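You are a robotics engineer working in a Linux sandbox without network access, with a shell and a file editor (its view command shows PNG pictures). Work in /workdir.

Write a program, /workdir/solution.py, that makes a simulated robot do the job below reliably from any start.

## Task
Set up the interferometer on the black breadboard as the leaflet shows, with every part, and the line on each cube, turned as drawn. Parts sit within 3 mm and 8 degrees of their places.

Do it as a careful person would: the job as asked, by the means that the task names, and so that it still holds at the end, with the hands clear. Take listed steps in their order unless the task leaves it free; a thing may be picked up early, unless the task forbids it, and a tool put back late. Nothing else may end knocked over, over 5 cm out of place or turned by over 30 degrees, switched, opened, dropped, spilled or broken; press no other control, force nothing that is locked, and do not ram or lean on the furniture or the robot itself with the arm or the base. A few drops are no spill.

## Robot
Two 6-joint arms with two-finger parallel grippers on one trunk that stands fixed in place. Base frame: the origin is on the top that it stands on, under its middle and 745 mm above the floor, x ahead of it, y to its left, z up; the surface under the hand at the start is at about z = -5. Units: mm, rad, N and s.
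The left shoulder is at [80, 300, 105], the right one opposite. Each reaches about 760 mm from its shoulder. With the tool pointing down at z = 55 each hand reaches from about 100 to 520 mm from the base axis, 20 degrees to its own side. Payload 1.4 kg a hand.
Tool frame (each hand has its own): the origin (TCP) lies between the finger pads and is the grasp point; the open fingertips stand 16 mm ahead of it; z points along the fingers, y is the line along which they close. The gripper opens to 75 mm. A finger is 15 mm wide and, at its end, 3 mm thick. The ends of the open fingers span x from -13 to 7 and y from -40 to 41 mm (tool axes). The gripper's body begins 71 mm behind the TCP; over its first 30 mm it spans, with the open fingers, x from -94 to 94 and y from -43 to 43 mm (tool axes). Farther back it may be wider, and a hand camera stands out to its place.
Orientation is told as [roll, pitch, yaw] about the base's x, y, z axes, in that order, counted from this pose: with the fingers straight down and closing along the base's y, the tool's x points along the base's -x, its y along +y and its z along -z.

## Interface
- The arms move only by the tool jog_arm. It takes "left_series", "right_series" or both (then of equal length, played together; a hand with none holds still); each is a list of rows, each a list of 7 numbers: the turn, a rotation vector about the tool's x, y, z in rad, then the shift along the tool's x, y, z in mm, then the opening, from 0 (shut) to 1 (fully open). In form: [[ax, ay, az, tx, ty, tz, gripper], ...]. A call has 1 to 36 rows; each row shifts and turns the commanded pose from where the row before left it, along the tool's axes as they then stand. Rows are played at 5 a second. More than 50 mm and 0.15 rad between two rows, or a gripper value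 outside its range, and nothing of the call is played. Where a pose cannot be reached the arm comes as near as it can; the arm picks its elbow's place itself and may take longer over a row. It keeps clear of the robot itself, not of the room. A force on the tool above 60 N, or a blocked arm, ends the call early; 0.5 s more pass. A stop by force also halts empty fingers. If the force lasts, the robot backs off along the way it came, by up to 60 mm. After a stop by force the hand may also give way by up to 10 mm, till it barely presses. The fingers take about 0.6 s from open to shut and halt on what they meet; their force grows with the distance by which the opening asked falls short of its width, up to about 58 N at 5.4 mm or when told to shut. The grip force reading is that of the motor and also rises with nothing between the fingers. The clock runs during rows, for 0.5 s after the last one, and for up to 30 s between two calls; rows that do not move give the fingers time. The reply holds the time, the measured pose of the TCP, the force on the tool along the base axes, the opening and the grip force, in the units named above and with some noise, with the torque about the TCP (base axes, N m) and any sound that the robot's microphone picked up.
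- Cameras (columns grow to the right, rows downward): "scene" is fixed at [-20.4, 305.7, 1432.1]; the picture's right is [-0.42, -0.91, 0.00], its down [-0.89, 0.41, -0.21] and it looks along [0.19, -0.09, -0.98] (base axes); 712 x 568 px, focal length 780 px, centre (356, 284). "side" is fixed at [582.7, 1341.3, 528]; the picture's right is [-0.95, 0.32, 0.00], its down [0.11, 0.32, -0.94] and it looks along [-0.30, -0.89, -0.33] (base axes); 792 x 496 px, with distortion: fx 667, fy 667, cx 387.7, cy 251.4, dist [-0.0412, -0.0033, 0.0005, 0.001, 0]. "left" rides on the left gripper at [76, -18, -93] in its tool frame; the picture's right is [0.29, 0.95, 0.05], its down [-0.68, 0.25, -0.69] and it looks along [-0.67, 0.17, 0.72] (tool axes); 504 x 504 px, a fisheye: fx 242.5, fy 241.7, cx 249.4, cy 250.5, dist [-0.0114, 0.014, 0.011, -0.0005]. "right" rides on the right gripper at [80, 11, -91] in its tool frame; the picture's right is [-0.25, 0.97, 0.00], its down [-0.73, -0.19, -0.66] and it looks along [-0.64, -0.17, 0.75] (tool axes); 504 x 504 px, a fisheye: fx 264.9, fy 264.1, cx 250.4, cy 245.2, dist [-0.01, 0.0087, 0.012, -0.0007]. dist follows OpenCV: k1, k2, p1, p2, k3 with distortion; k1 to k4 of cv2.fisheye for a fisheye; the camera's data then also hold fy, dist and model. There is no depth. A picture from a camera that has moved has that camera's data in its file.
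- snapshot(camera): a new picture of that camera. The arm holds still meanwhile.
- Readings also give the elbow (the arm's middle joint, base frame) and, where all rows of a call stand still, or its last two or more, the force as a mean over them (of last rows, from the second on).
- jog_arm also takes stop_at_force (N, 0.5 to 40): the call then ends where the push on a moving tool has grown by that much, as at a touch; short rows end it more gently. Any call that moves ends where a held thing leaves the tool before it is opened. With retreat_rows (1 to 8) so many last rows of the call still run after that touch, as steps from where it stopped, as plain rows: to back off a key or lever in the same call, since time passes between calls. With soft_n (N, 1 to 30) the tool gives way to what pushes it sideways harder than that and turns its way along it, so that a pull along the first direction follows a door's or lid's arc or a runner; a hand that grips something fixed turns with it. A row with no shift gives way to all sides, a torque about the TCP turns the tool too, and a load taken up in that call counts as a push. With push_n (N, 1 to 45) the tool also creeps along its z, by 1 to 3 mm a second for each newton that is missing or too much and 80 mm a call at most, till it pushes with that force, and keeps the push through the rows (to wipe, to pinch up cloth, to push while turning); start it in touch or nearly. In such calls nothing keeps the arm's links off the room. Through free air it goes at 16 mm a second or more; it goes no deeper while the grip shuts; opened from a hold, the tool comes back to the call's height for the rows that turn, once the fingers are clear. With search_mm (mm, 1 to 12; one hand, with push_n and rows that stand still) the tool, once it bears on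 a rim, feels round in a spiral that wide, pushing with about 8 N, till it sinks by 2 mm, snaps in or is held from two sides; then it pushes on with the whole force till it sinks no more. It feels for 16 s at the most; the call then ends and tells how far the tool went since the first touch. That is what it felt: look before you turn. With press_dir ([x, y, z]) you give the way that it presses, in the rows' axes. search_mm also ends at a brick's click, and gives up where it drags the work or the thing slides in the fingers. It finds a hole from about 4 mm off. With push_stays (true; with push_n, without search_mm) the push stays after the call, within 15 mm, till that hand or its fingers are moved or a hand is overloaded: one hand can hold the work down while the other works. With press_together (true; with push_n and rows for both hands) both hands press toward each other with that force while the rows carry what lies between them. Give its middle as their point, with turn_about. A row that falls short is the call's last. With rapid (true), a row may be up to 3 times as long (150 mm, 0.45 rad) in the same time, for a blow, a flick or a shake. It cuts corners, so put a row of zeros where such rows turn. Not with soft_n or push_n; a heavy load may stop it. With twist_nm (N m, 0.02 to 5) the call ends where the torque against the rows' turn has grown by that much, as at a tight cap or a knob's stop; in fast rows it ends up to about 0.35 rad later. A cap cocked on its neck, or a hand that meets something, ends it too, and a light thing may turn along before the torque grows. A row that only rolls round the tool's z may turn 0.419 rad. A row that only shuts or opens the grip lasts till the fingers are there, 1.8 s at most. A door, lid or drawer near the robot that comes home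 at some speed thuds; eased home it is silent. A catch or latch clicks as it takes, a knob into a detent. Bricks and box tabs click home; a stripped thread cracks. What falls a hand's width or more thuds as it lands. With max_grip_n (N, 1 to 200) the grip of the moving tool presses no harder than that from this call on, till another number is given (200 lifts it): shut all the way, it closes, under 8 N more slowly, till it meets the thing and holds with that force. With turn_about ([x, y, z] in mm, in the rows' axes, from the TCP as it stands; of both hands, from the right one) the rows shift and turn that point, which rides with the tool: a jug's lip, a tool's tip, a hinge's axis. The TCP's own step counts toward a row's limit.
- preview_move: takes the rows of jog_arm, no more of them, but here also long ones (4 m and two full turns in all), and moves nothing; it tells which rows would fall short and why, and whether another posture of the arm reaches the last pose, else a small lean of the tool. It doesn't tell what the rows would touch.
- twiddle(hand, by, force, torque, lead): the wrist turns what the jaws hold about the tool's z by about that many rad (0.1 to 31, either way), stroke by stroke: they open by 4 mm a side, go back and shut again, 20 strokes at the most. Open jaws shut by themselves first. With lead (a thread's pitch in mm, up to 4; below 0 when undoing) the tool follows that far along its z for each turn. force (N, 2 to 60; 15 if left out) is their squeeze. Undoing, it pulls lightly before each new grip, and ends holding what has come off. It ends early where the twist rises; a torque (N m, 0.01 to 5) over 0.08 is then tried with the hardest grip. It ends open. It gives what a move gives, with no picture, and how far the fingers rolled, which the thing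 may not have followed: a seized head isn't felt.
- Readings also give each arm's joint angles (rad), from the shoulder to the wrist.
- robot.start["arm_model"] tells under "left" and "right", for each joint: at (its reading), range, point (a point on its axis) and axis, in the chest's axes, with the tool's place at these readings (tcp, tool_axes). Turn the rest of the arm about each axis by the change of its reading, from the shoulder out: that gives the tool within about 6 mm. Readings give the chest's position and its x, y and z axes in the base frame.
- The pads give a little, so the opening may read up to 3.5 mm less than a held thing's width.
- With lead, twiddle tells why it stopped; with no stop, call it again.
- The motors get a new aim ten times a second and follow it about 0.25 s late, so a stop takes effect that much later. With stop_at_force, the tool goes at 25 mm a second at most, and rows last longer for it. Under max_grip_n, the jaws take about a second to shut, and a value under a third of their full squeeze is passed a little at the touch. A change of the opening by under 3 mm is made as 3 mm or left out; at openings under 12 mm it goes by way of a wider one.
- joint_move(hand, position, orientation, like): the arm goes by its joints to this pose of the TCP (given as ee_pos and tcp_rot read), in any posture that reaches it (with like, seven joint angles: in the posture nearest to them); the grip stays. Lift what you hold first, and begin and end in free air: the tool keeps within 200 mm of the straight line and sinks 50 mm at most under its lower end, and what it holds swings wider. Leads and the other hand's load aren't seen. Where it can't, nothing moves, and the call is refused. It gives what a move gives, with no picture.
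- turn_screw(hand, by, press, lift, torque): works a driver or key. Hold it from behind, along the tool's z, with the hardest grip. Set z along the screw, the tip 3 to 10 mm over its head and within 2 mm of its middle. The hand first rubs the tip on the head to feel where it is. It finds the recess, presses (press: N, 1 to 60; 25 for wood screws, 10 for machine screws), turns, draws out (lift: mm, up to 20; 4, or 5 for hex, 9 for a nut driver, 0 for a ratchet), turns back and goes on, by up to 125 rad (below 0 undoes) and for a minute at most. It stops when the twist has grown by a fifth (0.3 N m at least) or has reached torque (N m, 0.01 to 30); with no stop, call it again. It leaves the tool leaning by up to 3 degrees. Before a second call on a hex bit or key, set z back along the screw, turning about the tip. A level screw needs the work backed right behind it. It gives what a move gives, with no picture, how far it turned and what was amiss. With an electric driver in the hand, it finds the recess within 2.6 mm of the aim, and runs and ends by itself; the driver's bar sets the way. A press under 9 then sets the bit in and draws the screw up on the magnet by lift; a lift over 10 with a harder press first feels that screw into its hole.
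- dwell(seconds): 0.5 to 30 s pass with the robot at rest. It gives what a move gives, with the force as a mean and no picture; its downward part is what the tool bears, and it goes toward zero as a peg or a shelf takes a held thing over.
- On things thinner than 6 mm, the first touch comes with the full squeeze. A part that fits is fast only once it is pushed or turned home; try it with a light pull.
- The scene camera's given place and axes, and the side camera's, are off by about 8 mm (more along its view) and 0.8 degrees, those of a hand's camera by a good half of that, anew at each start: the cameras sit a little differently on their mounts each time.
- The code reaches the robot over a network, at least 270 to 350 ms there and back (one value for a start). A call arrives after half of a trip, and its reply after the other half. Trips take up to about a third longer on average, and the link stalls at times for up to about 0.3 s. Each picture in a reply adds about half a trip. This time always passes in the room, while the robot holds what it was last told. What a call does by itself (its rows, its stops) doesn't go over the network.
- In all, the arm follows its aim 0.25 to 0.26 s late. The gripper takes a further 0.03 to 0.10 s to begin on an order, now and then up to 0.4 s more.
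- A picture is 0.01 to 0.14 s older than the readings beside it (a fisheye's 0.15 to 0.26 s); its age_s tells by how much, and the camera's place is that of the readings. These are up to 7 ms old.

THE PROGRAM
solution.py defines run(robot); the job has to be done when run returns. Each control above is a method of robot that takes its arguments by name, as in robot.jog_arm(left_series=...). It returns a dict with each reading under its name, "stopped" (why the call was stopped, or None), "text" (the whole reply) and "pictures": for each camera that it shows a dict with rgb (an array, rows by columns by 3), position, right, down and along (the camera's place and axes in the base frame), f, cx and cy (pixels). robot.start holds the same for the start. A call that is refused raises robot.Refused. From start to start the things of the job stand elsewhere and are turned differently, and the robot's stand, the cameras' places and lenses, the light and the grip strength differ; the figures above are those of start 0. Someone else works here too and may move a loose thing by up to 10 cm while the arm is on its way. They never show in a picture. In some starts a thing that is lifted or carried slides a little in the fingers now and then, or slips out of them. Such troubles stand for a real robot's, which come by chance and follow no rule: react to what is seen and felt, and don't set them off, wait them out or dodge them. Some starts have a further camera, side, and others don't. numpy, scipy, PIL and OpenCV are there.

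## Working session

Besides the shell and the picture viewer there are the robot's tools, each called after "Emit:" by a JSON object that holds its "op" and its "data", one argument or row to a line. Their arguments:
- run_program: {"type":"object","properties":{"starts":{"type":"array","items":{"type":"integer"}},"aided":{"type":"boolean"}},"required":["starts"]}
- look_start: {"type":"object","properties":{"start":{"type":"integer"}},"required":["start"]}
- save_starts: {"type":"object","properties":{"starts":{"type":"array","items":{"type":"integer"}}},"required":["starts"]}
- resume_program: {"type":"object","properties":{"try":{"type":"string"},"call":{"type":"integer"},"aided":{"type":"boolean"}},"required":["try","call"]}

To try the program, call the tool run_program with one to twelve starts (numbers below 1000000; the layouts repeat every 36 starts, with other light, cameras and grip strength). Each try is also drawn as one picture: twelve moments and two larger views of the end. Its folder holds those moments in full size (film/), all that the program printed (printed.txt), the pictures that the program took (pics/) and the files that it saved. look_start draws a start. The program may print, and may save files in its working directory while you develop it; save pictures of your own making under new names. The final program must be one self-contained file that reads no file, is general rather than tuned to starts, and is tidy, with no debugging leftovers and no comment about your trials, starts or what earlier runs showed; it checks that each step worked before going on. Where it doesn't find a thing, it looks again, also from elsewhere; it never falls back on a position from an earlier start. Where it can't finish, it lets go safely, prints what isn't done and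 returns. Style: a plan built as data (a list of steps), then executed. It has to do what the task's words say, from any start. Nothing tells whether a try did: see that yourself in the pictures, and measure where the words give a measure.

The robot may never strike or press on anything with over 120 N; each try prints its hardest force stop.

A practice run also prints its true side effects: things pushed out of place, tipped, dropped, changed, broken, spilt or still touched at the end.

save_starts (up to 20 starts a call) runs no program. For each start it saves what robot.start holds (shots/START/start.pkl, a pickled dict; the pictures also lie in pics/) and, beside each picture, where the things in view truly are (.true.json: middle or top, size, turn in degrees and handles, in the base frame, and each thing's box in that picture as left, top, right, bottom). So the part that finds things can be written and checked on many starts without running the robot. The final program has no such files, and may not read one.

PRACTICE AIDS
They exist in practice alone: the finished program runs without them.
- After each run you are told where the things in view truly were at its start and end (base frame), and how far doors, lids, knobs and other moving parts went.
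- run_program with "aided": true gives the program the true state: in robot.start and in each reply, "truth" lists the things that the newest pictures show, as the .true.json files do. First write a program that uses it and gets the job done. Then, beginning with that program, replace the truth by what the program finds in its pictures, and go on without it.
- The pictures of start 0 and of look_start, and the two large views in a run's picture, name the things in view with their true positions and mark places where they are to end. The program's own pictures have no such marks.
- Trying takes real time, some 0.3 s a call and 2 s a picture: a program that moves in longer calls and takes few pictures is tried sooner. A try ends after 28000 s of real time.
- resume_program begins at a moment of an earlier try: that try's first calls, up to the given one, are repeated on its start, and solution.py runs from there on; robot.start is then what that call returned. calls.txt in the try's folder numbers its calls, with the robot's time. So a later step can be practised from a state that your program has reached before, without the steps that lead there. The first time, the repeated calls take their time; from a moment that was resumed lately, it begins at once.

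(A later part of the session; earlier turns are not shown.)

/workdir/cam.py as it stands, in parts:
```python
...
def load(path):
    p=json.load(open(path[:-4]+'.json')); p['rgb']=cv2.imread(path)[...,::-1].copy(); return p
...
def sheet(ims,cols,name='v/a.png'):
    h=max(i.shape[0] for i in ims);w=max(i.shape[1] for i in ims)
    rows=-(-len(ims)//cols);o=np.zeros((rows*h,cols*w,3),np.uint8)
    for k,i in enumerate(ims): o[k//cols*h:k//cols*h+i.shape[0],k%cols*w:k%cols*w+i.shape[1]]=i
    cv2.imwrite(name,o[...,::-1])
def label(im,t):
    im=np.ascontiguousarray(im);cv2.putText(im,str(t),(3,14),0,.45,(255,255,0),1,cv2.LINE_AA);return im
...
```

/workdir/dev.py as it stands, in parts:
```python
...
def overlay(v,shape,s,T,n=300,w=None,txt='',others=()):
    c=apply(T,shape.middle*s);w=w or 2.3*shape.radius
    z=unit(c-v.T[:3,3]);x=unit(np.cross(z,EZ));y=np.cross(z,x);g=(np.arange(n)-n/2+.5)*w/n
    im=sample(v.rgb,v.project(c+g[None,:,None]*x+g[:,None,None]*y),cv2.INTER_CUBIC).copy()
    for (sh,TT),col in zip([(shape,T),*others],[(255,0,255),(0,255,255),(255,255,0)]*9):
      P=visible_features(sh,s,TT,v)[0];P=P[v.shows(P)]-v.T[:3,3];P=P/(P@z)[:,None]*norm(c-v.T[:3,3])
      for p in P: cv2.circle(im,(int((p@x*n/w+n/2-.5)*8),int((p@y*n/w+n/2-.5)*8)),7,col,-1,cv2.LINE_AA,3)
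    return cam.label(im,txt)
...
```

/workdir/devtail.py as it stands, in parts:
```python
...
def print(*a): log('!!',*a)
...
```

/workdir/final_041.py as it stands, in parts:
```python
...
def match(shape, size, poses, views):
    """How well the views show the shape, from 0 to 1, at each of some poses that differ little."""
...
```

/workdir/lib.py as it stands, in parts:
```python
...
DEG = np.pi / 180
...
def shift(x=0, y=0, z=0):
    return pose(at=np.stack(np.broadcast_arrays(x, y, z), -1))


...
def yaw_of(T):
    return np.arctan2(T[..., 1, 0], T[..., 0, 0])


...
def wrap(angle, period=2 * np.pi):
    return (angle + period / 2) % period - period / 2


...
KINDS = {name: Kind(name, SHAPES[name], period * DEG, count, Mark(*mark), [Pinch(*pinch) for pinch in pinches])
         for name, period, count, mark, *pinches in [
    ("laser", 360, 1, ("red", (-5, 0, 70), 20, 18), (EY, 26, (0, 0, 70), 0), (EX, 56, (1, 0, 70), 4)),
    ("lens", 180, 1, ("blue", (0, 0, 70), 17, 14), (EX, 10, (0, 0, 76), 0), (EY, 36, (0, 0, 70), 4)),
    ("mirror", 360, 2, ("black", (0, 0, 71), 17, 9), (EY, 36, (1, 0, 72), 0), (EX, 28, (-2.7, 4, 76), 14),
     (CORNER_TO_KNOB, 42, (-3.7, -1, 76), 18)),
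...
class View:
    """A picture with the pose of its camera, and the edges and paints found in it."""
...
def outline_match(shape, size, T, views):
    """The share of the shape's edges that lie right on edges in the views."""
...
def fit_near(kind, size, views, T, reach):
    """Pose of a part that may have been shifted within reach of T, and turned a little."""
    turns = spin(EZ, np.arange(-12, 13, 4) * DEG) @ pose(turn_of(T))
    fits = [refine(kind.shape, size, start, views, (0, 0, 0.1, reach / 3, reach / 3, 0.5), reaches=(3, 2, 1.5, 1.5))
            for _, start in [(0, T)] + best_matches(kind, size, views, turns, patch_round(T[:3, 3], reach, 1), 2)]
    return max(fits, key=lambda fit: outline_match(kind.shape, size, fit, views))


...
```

Emit:
{"op": "run_program", "data": {
  "starts": [874,911,948,986]
}}

```text
start 874: the program ran to its end; ended at 1591 s after 783 calls; force stops 0; side effects: none; picture: runs/042_start874/film.png
truly, at the start (base frame, mm): diode laser middle [413.0, -12.0, 36.0], turned -12.0 degrees; expander lens middle [566.0, 363.0, 38.0], turned 48.0 degrees; cube platform middle [421.0, 428.0, 25.0], turned 60.0 degrees; cube platform middle [11.0, -92.0, 25.0], turned -101.0 degrees; steering mirror middle [163.0, 91.0, 38.0], turned 178.0 degrees; steering mirror middle [523.0, -222.0, 38.0], turned -20.0 degrees; phase plate holder middle [126.0, 190.0, 24.0], turned -63.0 degrees; fringe screen middle [352.0, 326.0, 45.0], turned 107.0 degrees; beam trap middle [459.0, 114.0, 36.0], turned -35.0 degrees; beam splitter cube middle [202.0, -213.0, 5.0], turned 86.0 degrees; beam splitter cube middle [301.0, -363.0, 5.0], turned 68.0 degrees; phase plate middle [307.0, -257.0, 21.0], turned 99.0 degrees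; post stand middle [352.0, 326.0, 6.0], turned -93.0 degrees; objective cell middle [391.0, -366.0, 1.0], turned -132.0 degrees; phase plate stand middle [307.0, -257.0, 0.0], turned -81.0 degrees; post stand middle [307.0, -161.0, 6.0], turned 73.0 degrees
truly, at the end (base frame, mm): diode laser middle [229.0, 261.0, 54.0], turned -94.0 degrees; expander lens middle [224.0, 196.0, 56.0], turned -5.0 degrees; cube platform middle [219.0, 131.0, 43.0], turned -5.0 degrees; cube platform middle [301.0, -8.0, 43.0], turned -94.0 degrees; steering mirror middle [206.0, -3.0, 56.0], turned 131.0 degrees; steering mirror middle [313.0, 125.0, 56.0], turned -50.0 degrees; phase plate holder middle [306.0, 58.0, 41.0], turned 176.0 degrees; fringe screen middle [295.0, -74.0, 59.0], turned 176.0 degrees; beam trap middle [365.0, -13.0, 54.0], turned -94.0 degrees; beam splitter cube middle [219.0, 131.0, 83.0], turned 86.0 degrees; beam splitter cube middle [300.0, -8.0, 83.0], turned 86.0 degrees; phase plate middle [306.0, 57.0, 86.0], turned 176.0 degrees; cage rod middle [158.0, -453.0, 59.0], turned -122.0 degrees; cage rod middle [196.0, -476.0, 59.0], turned -122.0 degrees; cage rod middle [233.0, -499.0, 59.0], turned -122.0 degrees; cage base middle [179.0, -644.0, 4.0], turned -43.0 degrees
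Setback: the left arm was stopped: out of reach.
All parts are seated as drawn.

start 911: the program ran to its end; ended at 989 s after 468 calls; force stops 0; side effects: none; picture: runs/042_start911/film.png
truly, at the start (base frame, mm): diode laser middle [495.0, 124.0, 37.0], turned -101.0 degrees; expander lens middle [67.0, -98.0, 38.0], turned 49.0 degrees; cube platform middle [335.0, 252.0, 26.0], turned 108.0 degrees; cube platform middle [446.0, 12.0, 26.0], turned 112.0 degrees; steering mirror middle [27.0, 144.0, 38.0], turned 111.0 degrees; steering mirror middle [-2.0, -106.0, 38.0], turned 33.0 degrees; phase plate holder middle [245.0, -497.0, 25.0], turned 70.0 degrees; fringe screen middle [318.0, 135.0, 45.0], turned -166.0 degrees; beam trap middle [405.0, -328.0, 37.0], turned -157.0 degrees; beam splitter cube middle [220.0, -451.0, 8.0], turned -133.0 degrees; beam splitter cube middle [369.0, -262.0, 8.0], turned 8.0 degrees; phase plate middle [430.0, -402.0, 23.0], turned 87.0 degrees; post stand middle [279.0, -311.0, 20.0], turned 78.0 degrees; phase plate stand middle [430.0, -402.0, 3.0], turned -93.0 degrees; post stand middle [318.0, 135.0, 9.0], turned -104.0 degrees; leaflet middle [571.0, -155.0, 119.0], turned -95.0 degrees
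truly, at the end (base frame, mm): diode laser middle [201.0, 69.0, 53.0], turned -98.0 degrees; expander lens middle [194.0, 9.0, 55.0], turned 172.0 degrees; cube platform middle [186.0, -52.0, 43.0], turned 83.0 degrees; cube platform middle [257.0, -184.0, 43.0], turned 174.0 degrees; steering mirror middle [170.0, -176.0, 55.0], turned 129.0 degrees; steering mirror middle [274.0, -61.0, 55.0], turned -52.0 degrees; phase plate holder middle [265.0, -123.0, 42.0], turned 174.0 degrees; fringe screen middle [250.0, -245.0, 58.0], turned 173.0 degrees; beam trap middle [317.0, -191.0, 53.0], turned -95.0 degrees; beam splitter cube middle [257.0, -185.0, 80.0], turned 84.0 degrees; beam splitter cube middle [185.0, -52.0, 80.0], turned -97.0 degrees; phase plate middle [265.0, -123.0, 83.0], turned 174.0 degrees; lamp puck middle [114.0, -557.0, 11.0], turned -114.0 degrees; cage rod middle [196.0, -680.0, 59.0], turned -93.0 degrees; cage rod middle [237.0, -683.0, 59.0], turned -93.0 degrees; target cell middle [182.0, -563.0, 4.0], turned -134.0 degrees
All parts are seated as drawn.

start 948: the program ran to its end; ended at 1296 s after 612 calls; force stops 0; side effects: none; picture: runs/042_start948/film.png
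truly, at the start (base frame, mm): diode laser middle [451.0, -355.0, 42.0], turned 34.0 degrees; expander lens middle [73.0, -423.0, 43.0], turned 148.0 degrees; cube platform middle [165.0, -57.0, 30.0], turned 154.0 degrees; cube platform middle [439.0, -2.0, 30.0], turned 140.0 degrees; steering mirror middle [67.0, -98.0, 43.0], turned 49.0 degrees; steering mirror middle [202.0, -201.0, 43.0], turned 53.0 degrees; phase plate holder middle [165.0, -557.0, 29.0], turned -172.0 degrees; fringe screen middle [378.0, 65.0, 51.0], turned 174.0 degrees; beam trap middle [503.0, -134.0, 41.0], turned -42.0 degrees; beam splitter cube middle [431.0, -527.0, 10.0], turned -112.0 degrees; beam splitter cube middle [518.0, -370.0, 10.0], turned 118.0 degrees; phase plate middle [362.0, -534.0, 26.0], turned 68.0 degrees; post stand middle [365.0, -446.0, 23.0], turned 92.0 degrees; post stand middle [378.0, 65.0, 12.0], turned -88.0 degrees; leaflet middle [646.0, -204.0, 133.0], turned -86.0 degrees; phase plate stand middle [362.0, -534.0, 5.0], turned -112.0 degrees
truly, at the end (base frame, mm): diode laser middle [229.0, -40.0, 59.0], turned -88.0 degrees; expander lens middle [233.0, -105.0, 61.0], turned -177.0 degrees; cube platform middle [237.0, -171.0, 48.0], turned -177.0 degrees; cube platform middle [336.0, -298.0, 48.0], turned 93.0 degrees; steering mirror middle [331.0, -164.0, 61.0], turned -42.0 degrees; steering mirror middle [242.0, -305.0, 61.0], turned 137.0 degrees; phase plate holder middle [333.0, -232.0, 47.0], turned -177.0 degrees; fringe screen middle [340.0, -364.0, 64.0], turned -177.0 degrees; beam trap middle [401.0, -294.0, 59.0], turned -86.0 degrees; beam splitter cube middle [337.0, -298.0, 88.0], turned -86.0 degrees; beam splitter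 cube middle [237.0, -171.0, 88.0], turned 93.0 degrees; phase plate middle [334.0, -232.0, 92.0], turned -177.0 degrees; lamp puck middle [276.0, -732.0, 12.0], turned -79.0 degrees; phase plate stand middle [362.0, -534.0, 5.0], turned -112.0 degrees; cage rod middle [337.0, -807.0, 63.0], turned -63.0 degrees; post stand middle [365.0, -446.0, 23.0], turned 92.0 degrees
Setback: the trap has slipped out of the fingers.
All parts are seated as drawn.

start 986: the program ran to its end; ended at 814 s after 395 calls; force stops 0; side effects: none; picture: runs/042_start986/film.png
truly, at the start (base frame, mm): diode laser middle [400.0, 319.0, 39.0], turned 1.0 degrees; expander lens middle [91.0, 102.0, 41.0], turned -15.0 degrees; cube platform middle [127.0, 449.0, 28.0], turned -81.0 degrees; cube platform middle [341.0, 69.0, 28.0], turned -24.0 degrees; steering mirror middle [101.0, 522.0, 41.0], turned 91.0 degrees; steering mirror middle [1.0, 410.0, 41.0], turned 180.0 degrees; phase plate holder middle [398.0, 599.0, 27.0], turned 105.0 degrees; fringe screen middle [316.0, 754.0, 48.0], turned 50.0 degrees; beam trap middle [136.0, 582.0, 39.0], turned 6.0 degrees; beam splitter cube middle [473.0, 170.0, 8.0], turned -35.0 degrees; beam splitter cube middle [415.0, 44.0, 8.0], turned -120.0 degrees; phase plate middle [374.0, 139.0, 24.0], turned 83.0 degrees; cage rod middle [404.0, -213.0, 68.0], turned -140.0 degrees; cage rod middle [373.0, -176.0, 68.0], turned -140.0 degrees; cage rod middle [342.0, -140.0, 68.0], turned -140.0 degrees; post stand middle [295.0, 201.0, 10.0], turned -67.0 degrees
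truly, at the end (base frame, mm): diode laser middle [197.0, 618.0, 57.0], turned -89.0 degrees; expander lens middle [198.0, 554.0, 58.0], turned 1.0 degrees; cube platform middle [200.0, 489.0, 46.0], turned -88.0 degrees; cube platform middle [294.0, 360.0, 46.0], turned 1.0 degrees; steering mirror middle [201.0, 356.0, 58.0], turned 137.0 degrees; steering mirror middle [293.0, 493.0, 58.0], turned -43.0 degrees; phase plate holder middle [292.0, 426.0, 44.0], turned 2.0 degrees; fringe screen middle [295.0, 295.0, 61.0], turned 1.0 degrees; beam trap middle [358.0, 362.0, 57.0], turned -89.0 degrees; beam splitter cube middle [294.0, 361.0, 85.0], turned -88.0 degrees; beam splitter cube middle [199.0, 489.0, 85.0], turned -88.0 degrees; phase plate middle [293.0, 425.0, 89.0], turned -178.0 degrees; cage plate middle [228.0, -427.0, 1.0], turned -85.0 degrees; cage plate middle [305.0, -401.0, 1.0], turned -56.0 degrees; post stand middle [316.0, 754.0, 10.0], turned -104.0 degrees
All parts are seated as drawn.
```

```bash
cd /workdir; cat >> ends.txt <<'E'
874 229 261 54 -94 224 196 56 -5 219 131 43 -5 301 -8 43 -94 206 -3 56 131 313 125 56 -50 306 58 41 176 295 -74 59 176 365 -13 54 -94 219 131 83 86 300 -8 83 86 306 57 86 176
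911 201 69 53 -98 194 9 55 172 186 -52 43 83 257 -184 43 174 170 -176 55 129 274 -61 55 -52 265 -123 42 174 250 -245 58 173 317 -191 53 -95 257 -185 80 84 185 -52 80 -97 265 -123 83 174
948 229 -40 59 -88 233 -105 61 -177 237 -171 48 -177 336 -298 48 93 331 -164 61 -42 242 -305 61 137 333 -232 47 -177 340 -364 64 -177 401 -294 59 -86 337 -298 88 -86 237 -171 88 93 334 -232 92 -177
986 197 618 57 -89 198 554 58 1 200 489 46 -88 294 360 46 1 201 356 58 137 293 493 58 -43 292 426 44 2 295 295 61 1 358 362 57 -89 294 361 85 -88 199 489 85 -88 293 425 89 -178
E
python3 judge.py | tail -4
```

```text
874 scale 1.055 max xy 0.7 mm max z 0.6 mm max turn 0.5 deg [1 0 0 1 1 0 1 1 1 1 1 1]
911 scale 0.983 max xy 1.3 mm max z 0.7 mm max turn 1.8 deg [-1 -1  0  1  1  0  1  0  2  1  0  1]
948 scale 1.058 max xy 1.1 mm max z 0.6 mm max turn 1.2 deg [-1  0  0  0  0 -1  0  0  1  1  0  0]
986 scale 1.044 max xy 0.8 mm max z 0.7 mm max turn 0.7 deg [0 0 1 0 1 1 1 0 0 1 1 1]
```

Emit:
{"op": "run_program", "data": {
  "starts": [1023,1061,1098,1135]
}}

```text
start 1023: the program ran to its end; ended at 2358 s after 1109 calls; force stops 0; side effects: none; picture: runs/043_start1023/film.png
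truly, at the start (base frame, mm): diode laser middle [464.0, -62.0, 32.0], turned 135.0 degrees; expander lens middle [250.0, -473.0, 34.0], turned -36.0 degrees; cube platform middle [251.0, 324.0, 22.0], turned 173.0 degrees; cube platform middle [466.0, 310.0, 22.0], turned 133.0 degrees; steering mirror middle [114.0, -3.0, 34.0], turned 36.0 degrees; steering mirror middle [501.0, -131.0, 34.0], turned 153.0 degrees; phase plate holder middle [80.0, 120.0, 21.0], turned 102.0 degrees; fringe screen middle [326.0, 191.0, 41.0], turned -62.0 degrees; beam trap middle [490.0, 31.0, 32.0], turned 126.0 degrees; beam splitter cube middle [513.0, -302.0, 3.0], turned -91.0 degrees; beam splitter cube middle [328.0, -384.0, 3.0], turned 149.0 degrees; phase plate middle [482.0, -377.0, 18.0], turned 53.0 degrees; post stand middle [337.0, -304.0, 15.0], turned -75.0 degrees; post stand middle [326.0, 191.0, 5.0], turned -94.0 degrees; phase plate stand middle [482.0, -377.0, -1.0], turned -125.0 degrees; objective cell middle [380.0, -511.0, 0.0], turned -86.0 degrees
truly, at the end (base frame, mm): diode laser middle [247.0, 101.0, 49.0], turned -94.0 degrees; expander lens middle [243.0, 42.0, 50.0], turned -2.0 degrees; cube platform middle [318.0, -146.0, 38.0], turned -2.0 degrees; cube platform middle [240.0, -20.0, 38.0], turned 88.0 degrees; steering mirror middle [231.0, -143.0, 50.0], turned 132.0 degrees; steering mirror middle [327.0, -22.0, 50.0], turned -49.0 degrees; phase plate holder middle [322.0, -85.0, 37.0], turned 177.0 degrees; fringe screen middle [315.0, -206.0, 53.0], turned 177.0 degrees; beam trap middle [378.0, -149.0, 48.0], turned -94.0 degrees; beam splitter cube middle [240.0, -19.0, 75.0], turned -92.0 degrees; beam splitter cube middle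 [318.0, -145.0, 75.0], turned -92.0 degrees; phase plate middle [322.0, -84.0, 78.0], turned -2.0 degrees; lamp puck middle [149.0, -554.0, 5.0], turned -146.0 degrees; cage rod middle [243.0, -637.0, 61.0], turned -106.0 degrees; cage rod middle [287.0, -650.0, 61.0], turned -106.0 degrees; target cell middle [258.0, -532.0, 0.0], turned -137.0 degrees
Setback: the screen isn't where it was expected.
Setback: the mirror isn't where it was expected.
Setback: the mirror isn't where it was expected.
Setback: the mirror isn't where it was expected.
Setback: the mirror isn't where it was expected.
Setback: the mirror isn't where it was expected.
Setback: something is in the way of the hand at the mirror.
Setback: the mirror isn't where it was expected.
Setback: the left arm was stopped: stopped in row 9 (left hand): the held thing left the tool; the commanded pose is now the measured one.
All parts are seated as drawn.

start 1061: the program ran to its end; ended at 1100 s after 520 calls; force stops 0; side effects: none; picture: runs/043_start1061/film.png
truly, at the start (base frame, mm): diode laser middle [469.0, 468.0, 36.0], turned 126.0 degrees; expander lens middle [444.0, 110.0, 38.0], turned 113.0 degrees; cube platform middle [337.0, 476.0, 26.0], turned -49.0 degrees; cube platform middle [474.0, -134.0, 26.0], turned 77.0 degrees; steering mirror middle [162.0, -163.0, 38.0], turned 154.0 degrees; steering mirror middle [204.0, 171.0, 38.0], turned -58.0 degrees; phase plate holder middle [268.0, -104.0, 25.0], turned -13.0 degrees; fringe screen middle [382.0, 338.0, 45.0], turned 140.0 degrees; beam trap middle [124.0, 409.0, 36.0], turned 142.0 degrees; beam splitter cube middle [341.0, -216.0, 7.0], turned 75.0 degrees; beam splitter cube middle [465.0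, -74.0, 7.0], turned 110.0 degrees; phase plate middle [315.0, -286.0, 22.0], turned 80.0 degrees; post stand middle [382.0, 338.0, 8.0], turned -120.0 degrees; objective cell middle [403.0, -351.0, 4.0], turned -93.0 degrees; phase plate stand middle [315.0, -286.0, 2.0], turned -100.0 degrees; post stand middle [321.0, -158.0, 8.0], turned -92.0 degrees
truly, at the end (base frame, mm): diode laser middle [248.0, 242.0, 53.0], turned -92.0 degrees; expander lens middle [246.0, 181.0, 54.0], turned 178.0 degrees; cube platform middle [244.0, 120.0, 42.0], turned -93.0 degrees; cube platform middle [326.0, -7.0, 42.0], turned 88.0 degrees; steering mirror middle [332.0, 118.0, 54.0], turned -47.0 degrees; steering mirror middle [238.0, -6.0, 54.0], turned 134.0 degrees; phase plate holder middle [329.0, 55.0, 41.0], turned -2.0 degrees; fringe screen middle [324.0, -69.0, 57.0], turned 178.0 degrees; beam trap middle [387.0, -9.0, 53.0], turned -92.0 degrees; beam splitter cube middle [325.0, -7.0, 80.0], turned 88.0 degrees; beam splitter cube middle [243.0, 120.0, 80.0], turned 87.0 degrees; phase plate middle [329.0, 55.0, 83.0], turned -1.0 degrees; cage rod middle [186.0, -521.0, 66.0], turned -86.0 degrees; cage rod middle [233.0, -518.0, 66.0], turned -86.0 degrees; cage rod middle [280.0, -515.0, 66.0], turned -86.0 degrees; lamp puck middle [193.0, -424.0, 9.0], turned -40.0 degrees
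Setback: the cube isn't where it was expected.
All parts are seated as drawn.

start 1098: the program ran to its end; ended at 1217 s after 594 calls; force stops 0; side effects: none; picture: runs/043_start1098/film.png
truly, at the start (base frame, mm): diode laser middle [260.0, -302.0, 37.0], turned 5.0 degrees; expander lens middle [372.0, 257.0, 39.0], turned 13.0 degrees; cube platform middle [108.0, 180.0, 26.0], turned 41.0 degrees; cube platform middle [287.0, 398.0, 26.0], turned -54.0 degrees; steering mirror middle [-42.0, 154.0, 39.0], turned 180.0 degrees; steering mirror middle [400.0, 103.0, 39.0], turned 30.0 degrees; phase plate holder middle [424.0, -323.0, 25.0], turned 70.0 degrees; fringe screen middle [272.0, 327.0, 46.0], turned 120.0 degrees; beam trap middle [380.0, -85.0, 37.0], turned 34.0 degrees; beam splitter cube middle [392.0, 29.0, 7.0], turned 142.0 degrees; beam splitter cube middle [406.0, -35.0, 7.0], turned -50.0 degrees; phase plate middle [345.0, -262.0, 22.0], turned 79.0 degrees; phase plate stand middle [345.0, -262.0, 2.0], turned -101.0 degrees; post stand middle [272.0, 327.0, 8.0], turned -82.0 degrees; target cell middle [289.0, -358.0, 3.0], turned -61.0 degrees; objective cell middle [343.0, -431.0, 3.0], turned -42.0 degrees
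truly, at the end (base frame, mm): diode laser middle [159.0, 226.0, 55.0], turned -86.0 degrees; expander lens middle [165.0, 163.0, 56.0], turned 5.0 degrees; cube platform middle [171.0, 99.0, 43.0], turned -85.0 degrees; cube platform middle [275.0, -20.0, 43.0], turned -175.0 degrees; steering mirror middle [183.0, -32.0, 56.0], turned 141.0 degrees; steering mirror middle [263.0, 111.0, 56.0], turned -39.0 degrees; phase plate holder middle [268.0, 44.0, 42.0], turned 7.0 degrees; fringe screen middle [281.0, -84.0, 59.0], turned -175.0 degrees; beam trap middle [338.0, -13.0, 54.0], turned -84.0 degrees; beam splitter cube middle [171.0, 99.0, 83.0], turned 95.0 degrees; beam splitter cube middle [275.0, -20.0, 83.0], turned 95.0 degrees; phase plate middle [269.0, 44.0, 86.0], turned 7.0 degrees; cage rod middle [276.0, -536.0, 66.0], turned -73.0 degrees; lamp puck middle [169.0, -407.0, 9.0], turned -57.0 degrees; cage rod middle [322.0, -522.0, 66.0], turned -73.0 degrees; cage base middle [287.0, -684.0, 6.0], turned -64.0 degrees
Setback: the right arm can't go straight there.
All parts are seated as drawn.

start 1135: the program ran to its end; ended at 1472 s after 717 calls; force stops 0; side effects: none; picture: runs/043_start1135/film.png
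truly, at the start (base frame, mm): diode laser middle [161.0, 121.0, 38.0], turned 69.0 degrees; expander lens middle [165.0, 49.0, 40.0], turned -1.0 degrees; cube platform middle [497.0, 329.0, 27.0], turned -3.0 degrees; cube platform middle [536.0, -114.0, 27.0], turned 20.0 degrees; steering mirror middle [483.0, 251.0, 40.0], turned -146.0 degrees; steering mirror middle [233.0, 311.0, 40.0], turned -41.0 degrees; phase plate holder middle [411.0, -194.0, 26.0], turned -106.0 degrees; fringe screen middle [383.0, 396.0, 46.0], turned -36.0 degrees; beam trap middle [477.0, 520.0, 38.0], turned -110.0 degrees; beam splitter cube middle [271.0, -216.0, 8.0], turned -157.0 degrees; beam splitter cube middle [181.0, -161.0, 8.0], turned -156.0 degrees; phase plate middle [518.0, 168.0, 24.0], turned 132.0 degrees; objective cell middle [403.0, -357.0, 5.0], turned -67.0 degrees; target cell middle [332.0, -280.0, 5.0], turned -38.0 degrees; post stand middle [383.0, 396.0, 10.0], turned -93.0 degrees; cage rod middle [316.0, -418.0, 69.0], turned -119.0 degrees
truly, at the end (base frame, mm): diode laser middle [270.0, 319.0, 55.0], turned -94.0 degrees; expander lens middle [265.0, 258.0, 56.0], turned -3.0 degrees; cube platform middle [260.0, 196.0, 44.0], turned -5.0 degrees; cube platform middle [338.0, 66.0, 44.0], turned 86.0 degrees; steering mirror middle [349.0, 191.0, 56.0], turned -49.0 degrees; steering mirror middle [249.0, 70.0, 56.0], turned 130.0 degrees; phase plate holder middle [343.0, 128.0, 43.0], turned -4.0 degrees; fringe screen middle [333.0, 4.0, 59.0], turned -6.0 degrees; beam trap middle [399.0, 61.0, 54.0], turned -95.0 degrees; beam splitter cube middle [260.0, 196.0, 82.0], turned 85.0 degrees; beam splitter cube middle [339.0, 67.0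, 82.0], turned -94.0 degrees; phase plate middle [344.0, 128.0, 85.0], turned 176.0 degrees; cage base middle [199.0, -576.0, 9.0], turned -123.0 degrees; cage plate middle [197.0, -716.0, 2.0], turned -90.0 degrees; cage rod middle [232.0, -371.0, 69.0], turned -119.0 degrees; cage rod middle [274.0, -395.0, 69.0], turned -119.0 degrees
All parts are seated as drawn.
```

```bash
cd /workdir; cat >> ends.txt <<'E'
1023 247 101 49 -94 243 42 50 -2 318 -146 38 -2 240 -20 38 88 231 -143 50 132 327 -22 50 -49 322 -85 37 177 315 -206 53 177 378 -149 48 -94 240 -19 75 -92 318 -145 75 -92 322 -84 78 -2
1061 248 242 53 -92 246 181 54 178 244 120 42 -93 326 -7 42 88 332 118 54 -47 238 -6 54 134 329 55 41 -2 324 -69 57 178 387 -9 53 -92 325 -7 80 88 243 120 80 87 329 55 83 -1
1098 159 226 55 -86 165 163 56 5 171 99 43 -85 275 -20 43 -175 183 -32 56 141 263 111 56 -39 268 44 42 7 281 -84 59 -175 338 -13 54 -84 171 99 83 95 275 -20 83 95 269 44 86 7
1135 270 319 55 -94 265 258 56 -3 260 196 44 -5 338 66 44 86 349 191 56 -49 249 70 56 130 343 128 43 -4 333 4 59 -6 399 61 54 -95 260 196 82 85 339 67 82 -94 344 128 85 176
E
python3 judge.py; ls runs/043_start1023/pics | grep scene.png | sort -n | tr '\n' ' '; cmp solution.py final_041.py && echo same
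```

```text
722 scale 0.938 max xy 0.8 mm max z 0.5 mm max turn 1.1 deg [-1  0  1  1  0  0 -1  0  0  1  1 -1]
760 scale 1.009 max xy 1.1 mm max z 0.4 mm max turn 0.9 deg [ 0 -1  0  0 -1  0  0  0 -1  0  0  0]
798 scale 0.951 max xy 1.2 mm max z 0.5 mm max turn 1.5 deg [ 0 -1  0  0  0  1 -2  0 -1  0  0 -2]
835 scale 0.968 max xy 1.0 mm max z 0.8 mm max turn 2.0 deg [ 0  0 -1 -2  0 -1  1 -1  0 -1 -2  1]
874 scale 1.055 max xy 0.7 mm max z 0.6 mm max turn 0.5 deg [1 0 0 1 1 0 1 1 1 1 1 1]
911 scale 0.983 max xy 1.3 mm max z 0.7 mm max turn 1.8 deg [-1 -1  0  1  1  0  1  0  2  1  0  1]
948 scale 1.058 max xy 1.1 mm max z 0.6 mm max turn 1.2 deg [-1  0  0  0  0 -1  0  0  1  1  0  0]
986 scale 1.044 max xy 0.8 mm max z 0.7 mm max turn 0.7 deg [0 0 1 0 1 1 1 0 0 1 1 1]
1023 scale 0.974 max xy 0.8 mm max z 0.4 mm max turn 1.2 deg [-1  1  1  1  0 -1  0  0 -1  1  1  1]
1061 scale 0.990 max xy 1.1 mm max z 0.5 mm max turn 1.0 deg [ 0  0 -1  0  0  1  0  0  0  0 -1  1]
1098 scale 1.032 max xy 0.9 mm max z 0.4 mm max turn 2.0 deg [-2 -1 -1 -1  0  0  1 -1  0 -1 -1  1]
1135 scale 0.994 max xy 1.4 mm max z 0.4 mm max turn 1.8 deg [ 0  1 -1  0  0 -1  0 -2 -1 -1  0  0]
000_scene.png 005_scene.png 398_scene.png 534_scene.png 562_scene.png 586_scene.png 604_scene.png 628_scene.png 654_scene.png 759_scene.png 814_scene.png 867_scene.png 893_scene.png 1133_scene.png same
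```

View /workdir/runs/043_start1023/film.png

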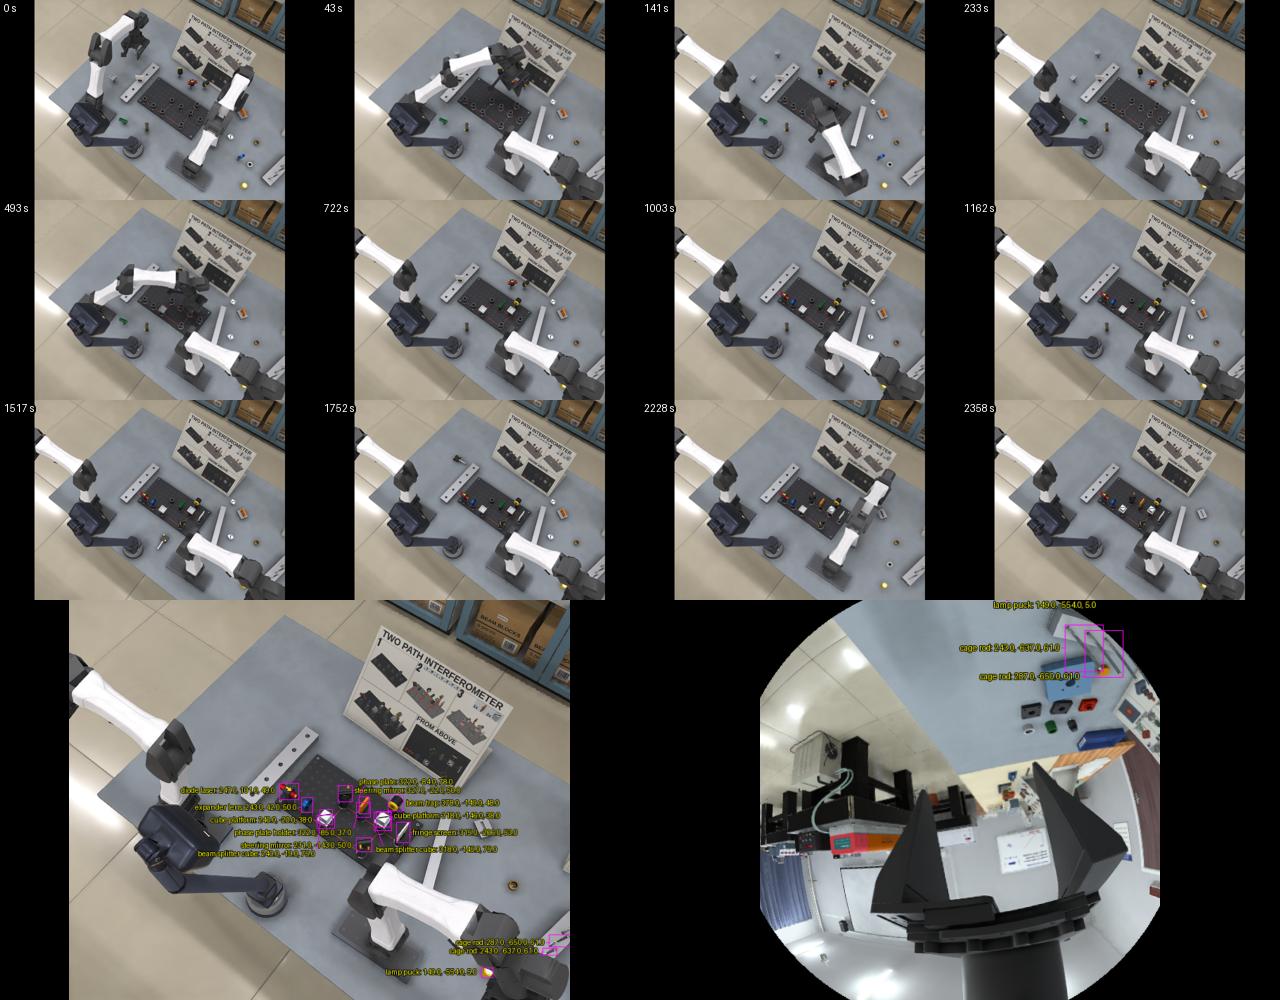

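```bash
cd /workdir && cat > t80.py <<'E'
import cam,glob,os,sys,numpy as np,cv2
def pics(run):
    fs=sorted(glob.glob(f'runs/{run}/pics/*.png'),key=lambda f:int(os.path.basename(f).split('_')[0]))
    return fs
ims=[]
for run in ('043_start1023','035_start261'):
    fs=pics(run)
    for i,f in enumerate(fs):
        if 'scene' in f and i>6 and i<len(fs)-25:
            ims.append(cam.label(cv2.resize(cam.load(fs[i-1])['rgb'][0:330,90:420],(300,300)),run[9:]+' '+os.path.basename(fs[i-1])))
cam.sheet(ims,4)
E
python3 t80.py
```

```text
(no output)
```

View /workdir/v/a.png

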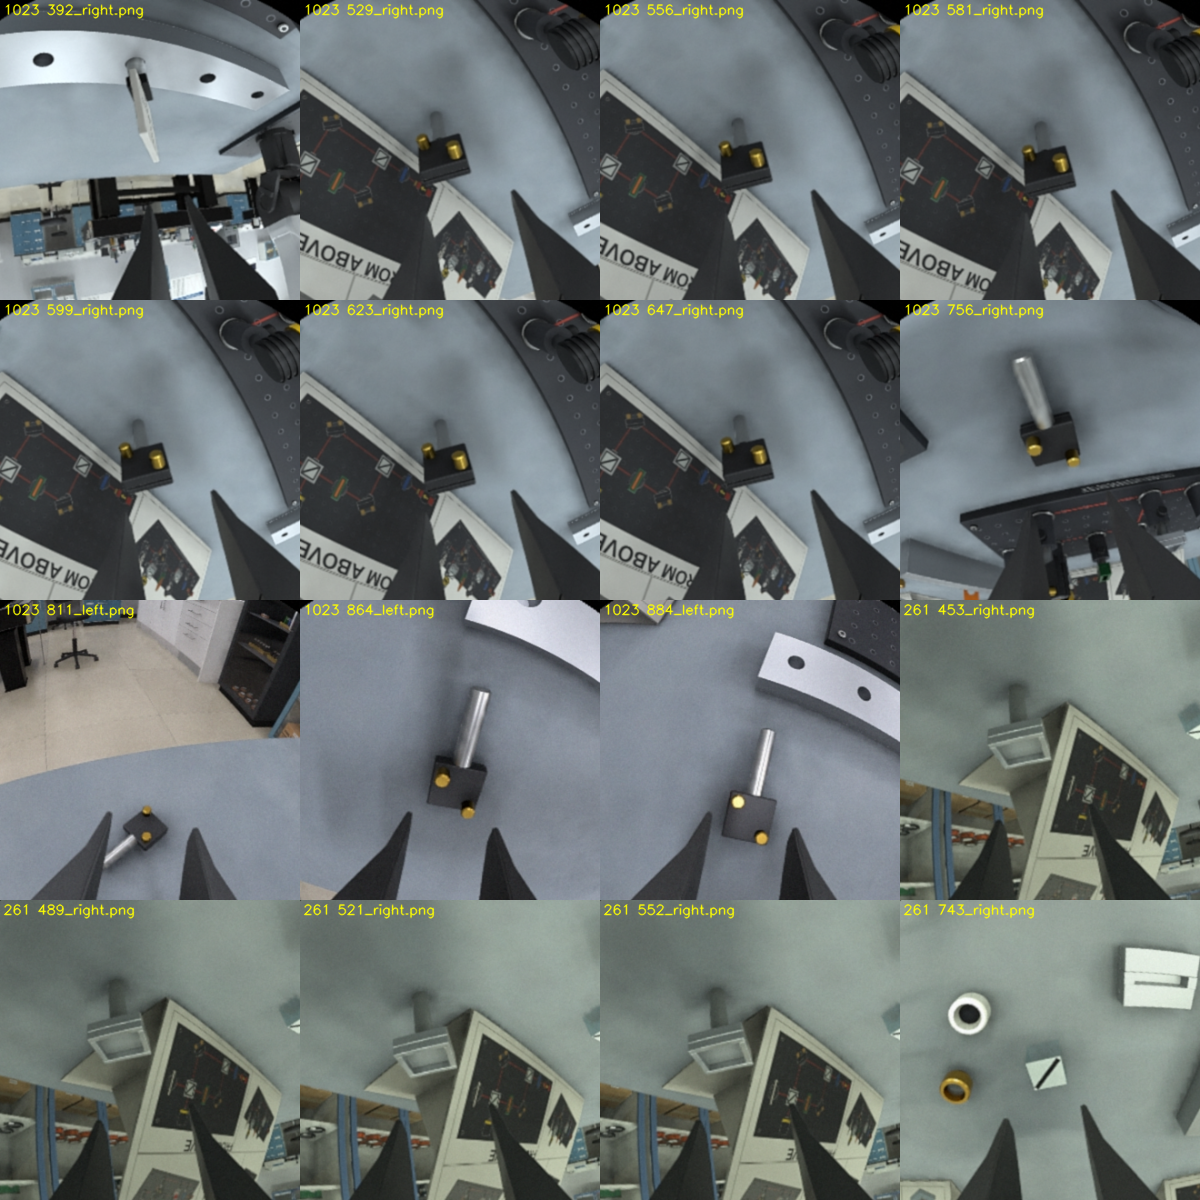

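```bash
cd /workdir; cat > t83.py <<'E'
import glob,re
import numpy as np
allv=[]
for f in sorted(glob.glob('runs/0[234]*/log.txt')):
    L=open(f).read().splitlines();name=None
    for k,l in enumerate(L):
        m=re.match(r'(\d+) == (.+?) (left|right)',l)
        if m: name=m[2]
        m=re.match(r'(\d+) look ([\d.]+)',l)
        if m:
            v=float(m[2]);allv.append(v)
            if v<1.15:
                c=[x for x in L[k:k+14] if 'confirm '+name+' [' in x][:1] if v<1 else []
                print(f.split('/')[1],m[1],name,'before' if '==' in L[k-1] else 'after',v,c[0][:45] if c else '')
print(len(allv),np.percentile(allv,[3,5,10,50]))
E
python3 t83.py; cat > t80.py <<'E'
import cam,cv2
cam.sheet([cam.label(cv2.resize(cam.load(f'runs/043_start1023/pics/{k}_scene.png')['rgb'][200:460,240:560],None,fx=2,fy=2,interpolation=cv2.INTER_CUBIC),k) for k in ('628','654','759','814')],2)
E
python3 t80.py
```

```text
020_start22 164 platform before 0.3 196 confirm platform [0.6 0.3 4.0] [0.0 0.0 7
020_start22 320 platform before 0.68 358 confirm platform [5.6 2.0 3.0] [0.0 0.0 1
020_start22 382 platform before 0.84 413 confirm platform [3.5 1.1 3.0] [170.1 47.
020_start22 418 platform before 1.0 
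020_start22 509 platform before 0.65 535 confirm platform [3.6 1.0 3.0] [78.1 148.
020_start22 540 platform before 0.97 569 confirm platform [3.5 0.9 4.0] [81.8 146.
020_start22 628 platform before 0.76 654 confirm platform [3.6 1.0 4.0] [-159.3 -5
020_start22 659 platform before 0.95 682 confirm platform [2.9 0.9 3.0] [-159.9 -6
020_start22 830 platform before 0.83 859 confirm platform [5.0 1.4 3.0] [-24.0 147
022_start50 351 cube before 0.09 381 confirm cube [0.1 0.0 2.0] [0.0 0.0 157.3
022_start51 341 screen before 0.8 360 confirm screen [5.1 1.9 4.0] [0.0 0.0 121
022_start51 365 screen before 1.05 
022_start51 423 mirror before 0.65 442 confirm mirror [4.7 1.5 4.0] [0.0 0.0 154
022_start63 555 cube before 0.06 582 confirm cube [0.2 0.0 3.0] [0.0 0.0 155.5
023_start38 425 plate holder before 0.12 437 confirm plate holder [0.2 0.2 3.0] [-118.
023_start38 532 plate holder! after 0.02 
024_start40 401 laser after 0.2 427 confirm laser [0.2 0.3 2.0] [-0.0 -0.0 -1
024_start42 455 platform after 0.4 490 confirm platform [0.7 0.4 3.0] [0.0 0.0 6
029_start57 214 lens after 1.02 
029_start57 454 cube before 0.03 489 confirm cube [0.2 0.0 4.0] [0.0 0.0 82.8 
034_start70 363 mirror before 0.58 397 confirm mirror [5.8 1.8 4.0] [0.0 0.0 167
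034_start70 402 mirror before 1.07 
034_start70 578 cube before 0.91 604 confirm cube [5.5 1.9 4.0] [-0.0 -0.0 -17
1337 [1.31  1.468 1.61  2.21 ]
```

View /workdir/v/a.png

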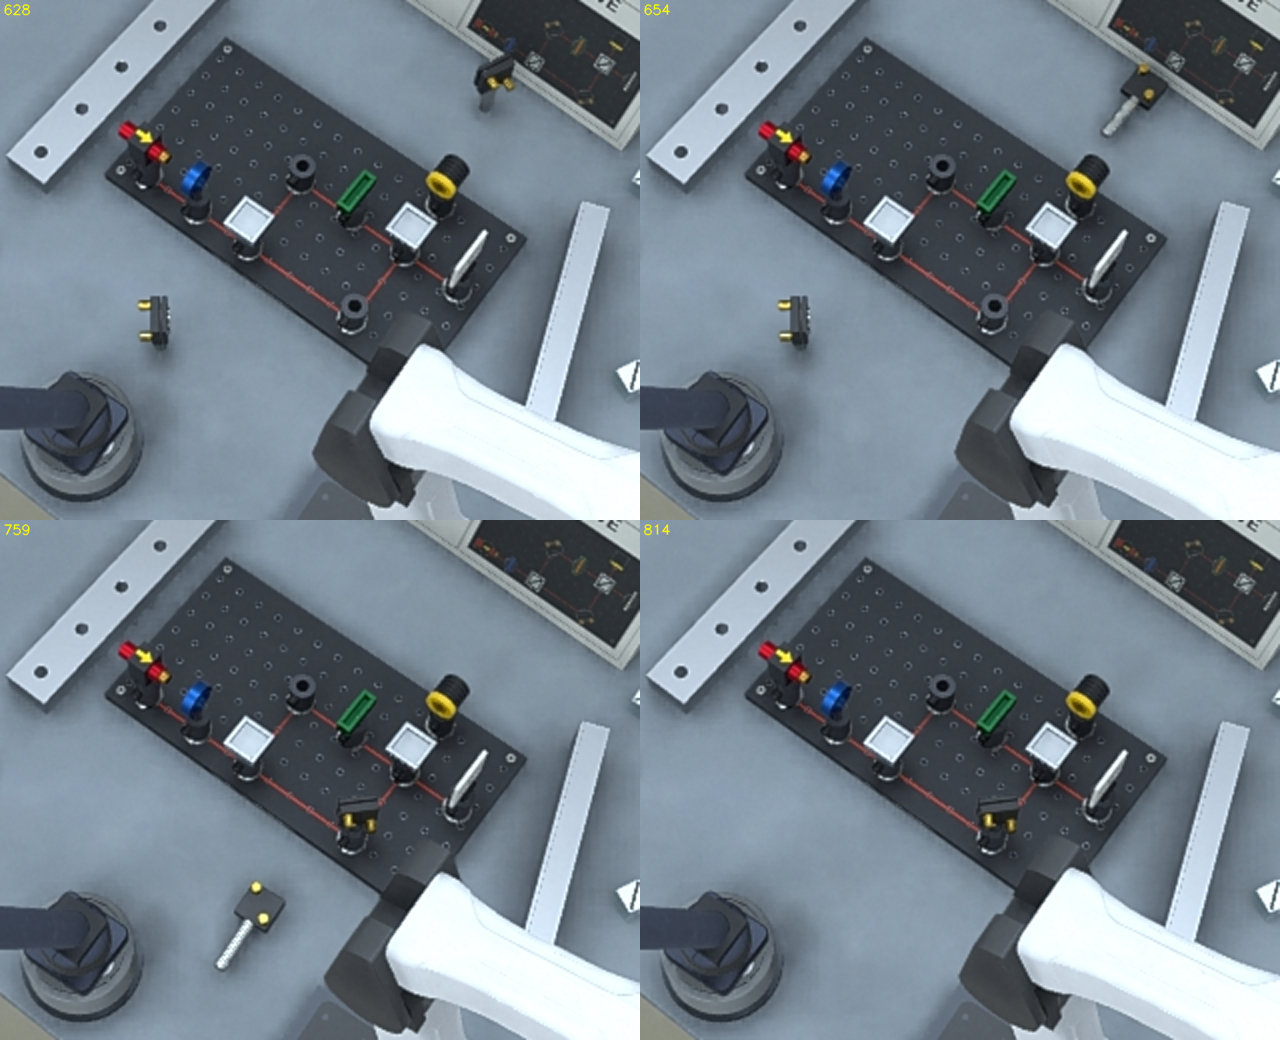

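```bash
cd /workdir && cat tr.py | head -30; cat > t84.py <<'E'
from tr import *
ims=[]
for run,idx in (('022_start51',(341,365,423,447)),('034_start70',(363,402,578))):
    L=pickle.load(open(f'runs/{run}/log.pkl','rb'));D=pickle.load(open(f'runs/{run}/dump.pkl','rb'))
    print(run,{h:np.round(e[:11]/np.r_[DEG,DEG,1,1,1,[DEG]*6],1) for h,e in D['errors'].items()})
    for d in D['dump']:
        if d['i'] in idx and d['f']=='fit_near':
            j,T,cov=d['views'][0];p=list(L[j][2]['pictures'].values())[0];v=View(p,T,cov)
            k=KINDS[d['kind']];s=d['size'];T0=d['args'][0]
            out=[]
            for dz in range(-10,11,2):
                F=fit_near(k,s,[v],shift(z=dz)@T0,12)
                out.append((outline_match(k.shape,s,F,[v])/.25,F))
            m,F=max(out,key=lambda e:e[0])
            print(d['i'],d['kind'],list(L[j][2]['pictures']),'old %.2f'%(outline_match(k.shape,s,d['fit'],[v])/.25),np.round((d['fit']-T0)[:3,3],1),'best %.2f'%m,np.round((F-T0)[:3,3],1),round(wrap(yaw_of(F)-yaw_of(T0))/DEG,1),'at',np.round(T0[:3,3]),np.round([e[0] for e in out],1))
            ims+=[overlay(v,k.shape,s,X,260,110,str(d['i'])) for X in (d['fit'],F)]
    del L
cam.sheet(ims,4)
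E
python3 t84.py
```

```text
from dev import *
def load(run):
    L=pickle.load(open(f'runs/{run}/log.pkl','rb'));D=pickle.load(open(f'runs/{run}/dump.pkl','rb'))
    class R: start=L[0][2]
    arms={h:Arm(R,h) for h in D['errors']}
    tools={h:[] for h in arms}
    for h,a in arms.items(): a.model.set_errors(D['errors'][h])
    for n,k,r in L:
        for h,a in arms.items():
            if n=='jog_arm' and h+'_series' in k:
                m=a.read_motors(r);a.slack=np.clip(a.slack-(m-a.motors),-PLAY,PLAY);a.motors=m
            tools[h].append(a.tool)
    return L,D,arms,tools
def carries(run):
    lines=[l.split() for l in open(f'runs/{run}/log.txt')]
    out=[]
    for l in lines:
        if len(l)>1 and l[1]=='==':
            j=[i for i,w in enumerate(l) if w in('left','right')][0];cur=(' '.join(l[2:j]),l[j],float(l[j+3]))
        if len(l)>1 and l[1]=='closed': out.append((int(l[0]),*cur))
    return out
def mid(kind,size): s=KINDS[kind].shape;return size*(s.low+s.high)/2
def to_mine(L,D):
    """rigid motion from the true frame to mine"""
    A,B=[],[]
    for d in D['dump']:
        if d['f']!='fit_near' or d['kind'] in('mirror',): continue
        p=apply(d['fit'],mid(d['kind'],D['size']))
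        c=[np.array(t['centre']) for t in L[d['views'][0][0]][2].get('truth',[]) if NAME.get(t['name'])==d['kind']]
        if c:
022_start51 {'left': array([-0.1, -1.3, -0. , -0.9, -0. , -0.6,  0.4, -0.4,  2.7, -0.7, -2.7]), 'right': array([-0.2, -1.1,  0.1,  0.9,  0. , -0.7,  0.1,  0.1,  4.8, -1.6, -3. ])}
341 screen ['right'] old 0.80 [ 6.7 -0.2  0. ] best 2.17 [10.7  1.6 -1.9] -0.1 at [312. 183.  -0.] [1.3 1.3 1.7 2.1 2.2 2.1 1.7 1.4 1.3 1.1 1.2]
365 screen ['right'] old 1.05 [ 6.  -0.1  0.1] best 2.33 [10.  -0.1 -0.7] -0.4 at [312. 183.  -1.] [1.5 1.5 1.8 2.  2.3 2.3 1.8 1.4 1.3 1.3 1. ]
423 mirror ['right'] old 0.65 [4.7 6.5 0.1] best 2.10 [13.5 -0.1  1.9] 0.6 at [ 482. -140.   -4.] [1.  0.9 0.9 1.  1.1 1.9 2.1 2.  1.8 1.5 1.4]
447 mirror ['right'] old 2.41 [ 6.5  0.5 -0.3] best 2.44 [ 7.3  1.3 -1.7] -0.0 at [ 483. -140.   -4.] [1.4 1.6 1.9 2.2 2.4 2.4 2.2 1.9 1.7 1.4 1.2]
034_start70 {'left': array([-0. , -1. ,  0.1,  1.2, -0. ,  2.6,  0.2, -0.3,  1. ,  0.1, -4.8]), 'right': array([-0.1, -0.4, -0.1, -1.2,  0. ,  2.2, -0.2, -1.7, -4. ,  0.3,  1.4])}
363 mirror ['right'] old 0.58 [-3.4 -1.1 -0.4] best 1.52 [-12.1   6.2  -1.6] -1.8 at [540. 180.  -6.] [0.3 1.  1.  0.7 1.5 1.3 1.  0.7 0.6 0.5 0.5]
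402 mirror ['right'] old 1.07 [-6.5  2.3  0.2] best 2.45 [-13.   -0.4   2.3] 3.7 at [540. 180.  -8.] [1.1 1.1 0.8 1.2 1.7 2.1 2.4 1.9 1.2 1.3 1.1]
578 cube ['right'] old 0.91 [-7.8  4.3 -0.1] best 2.58 [-10.3   4.7   0.2] -0.5 at [513.   4.  -6.] [0.9 1.2 1.8 2.1 2.4 2.6 2.6 2.4 2.  1.7 1.6]
```

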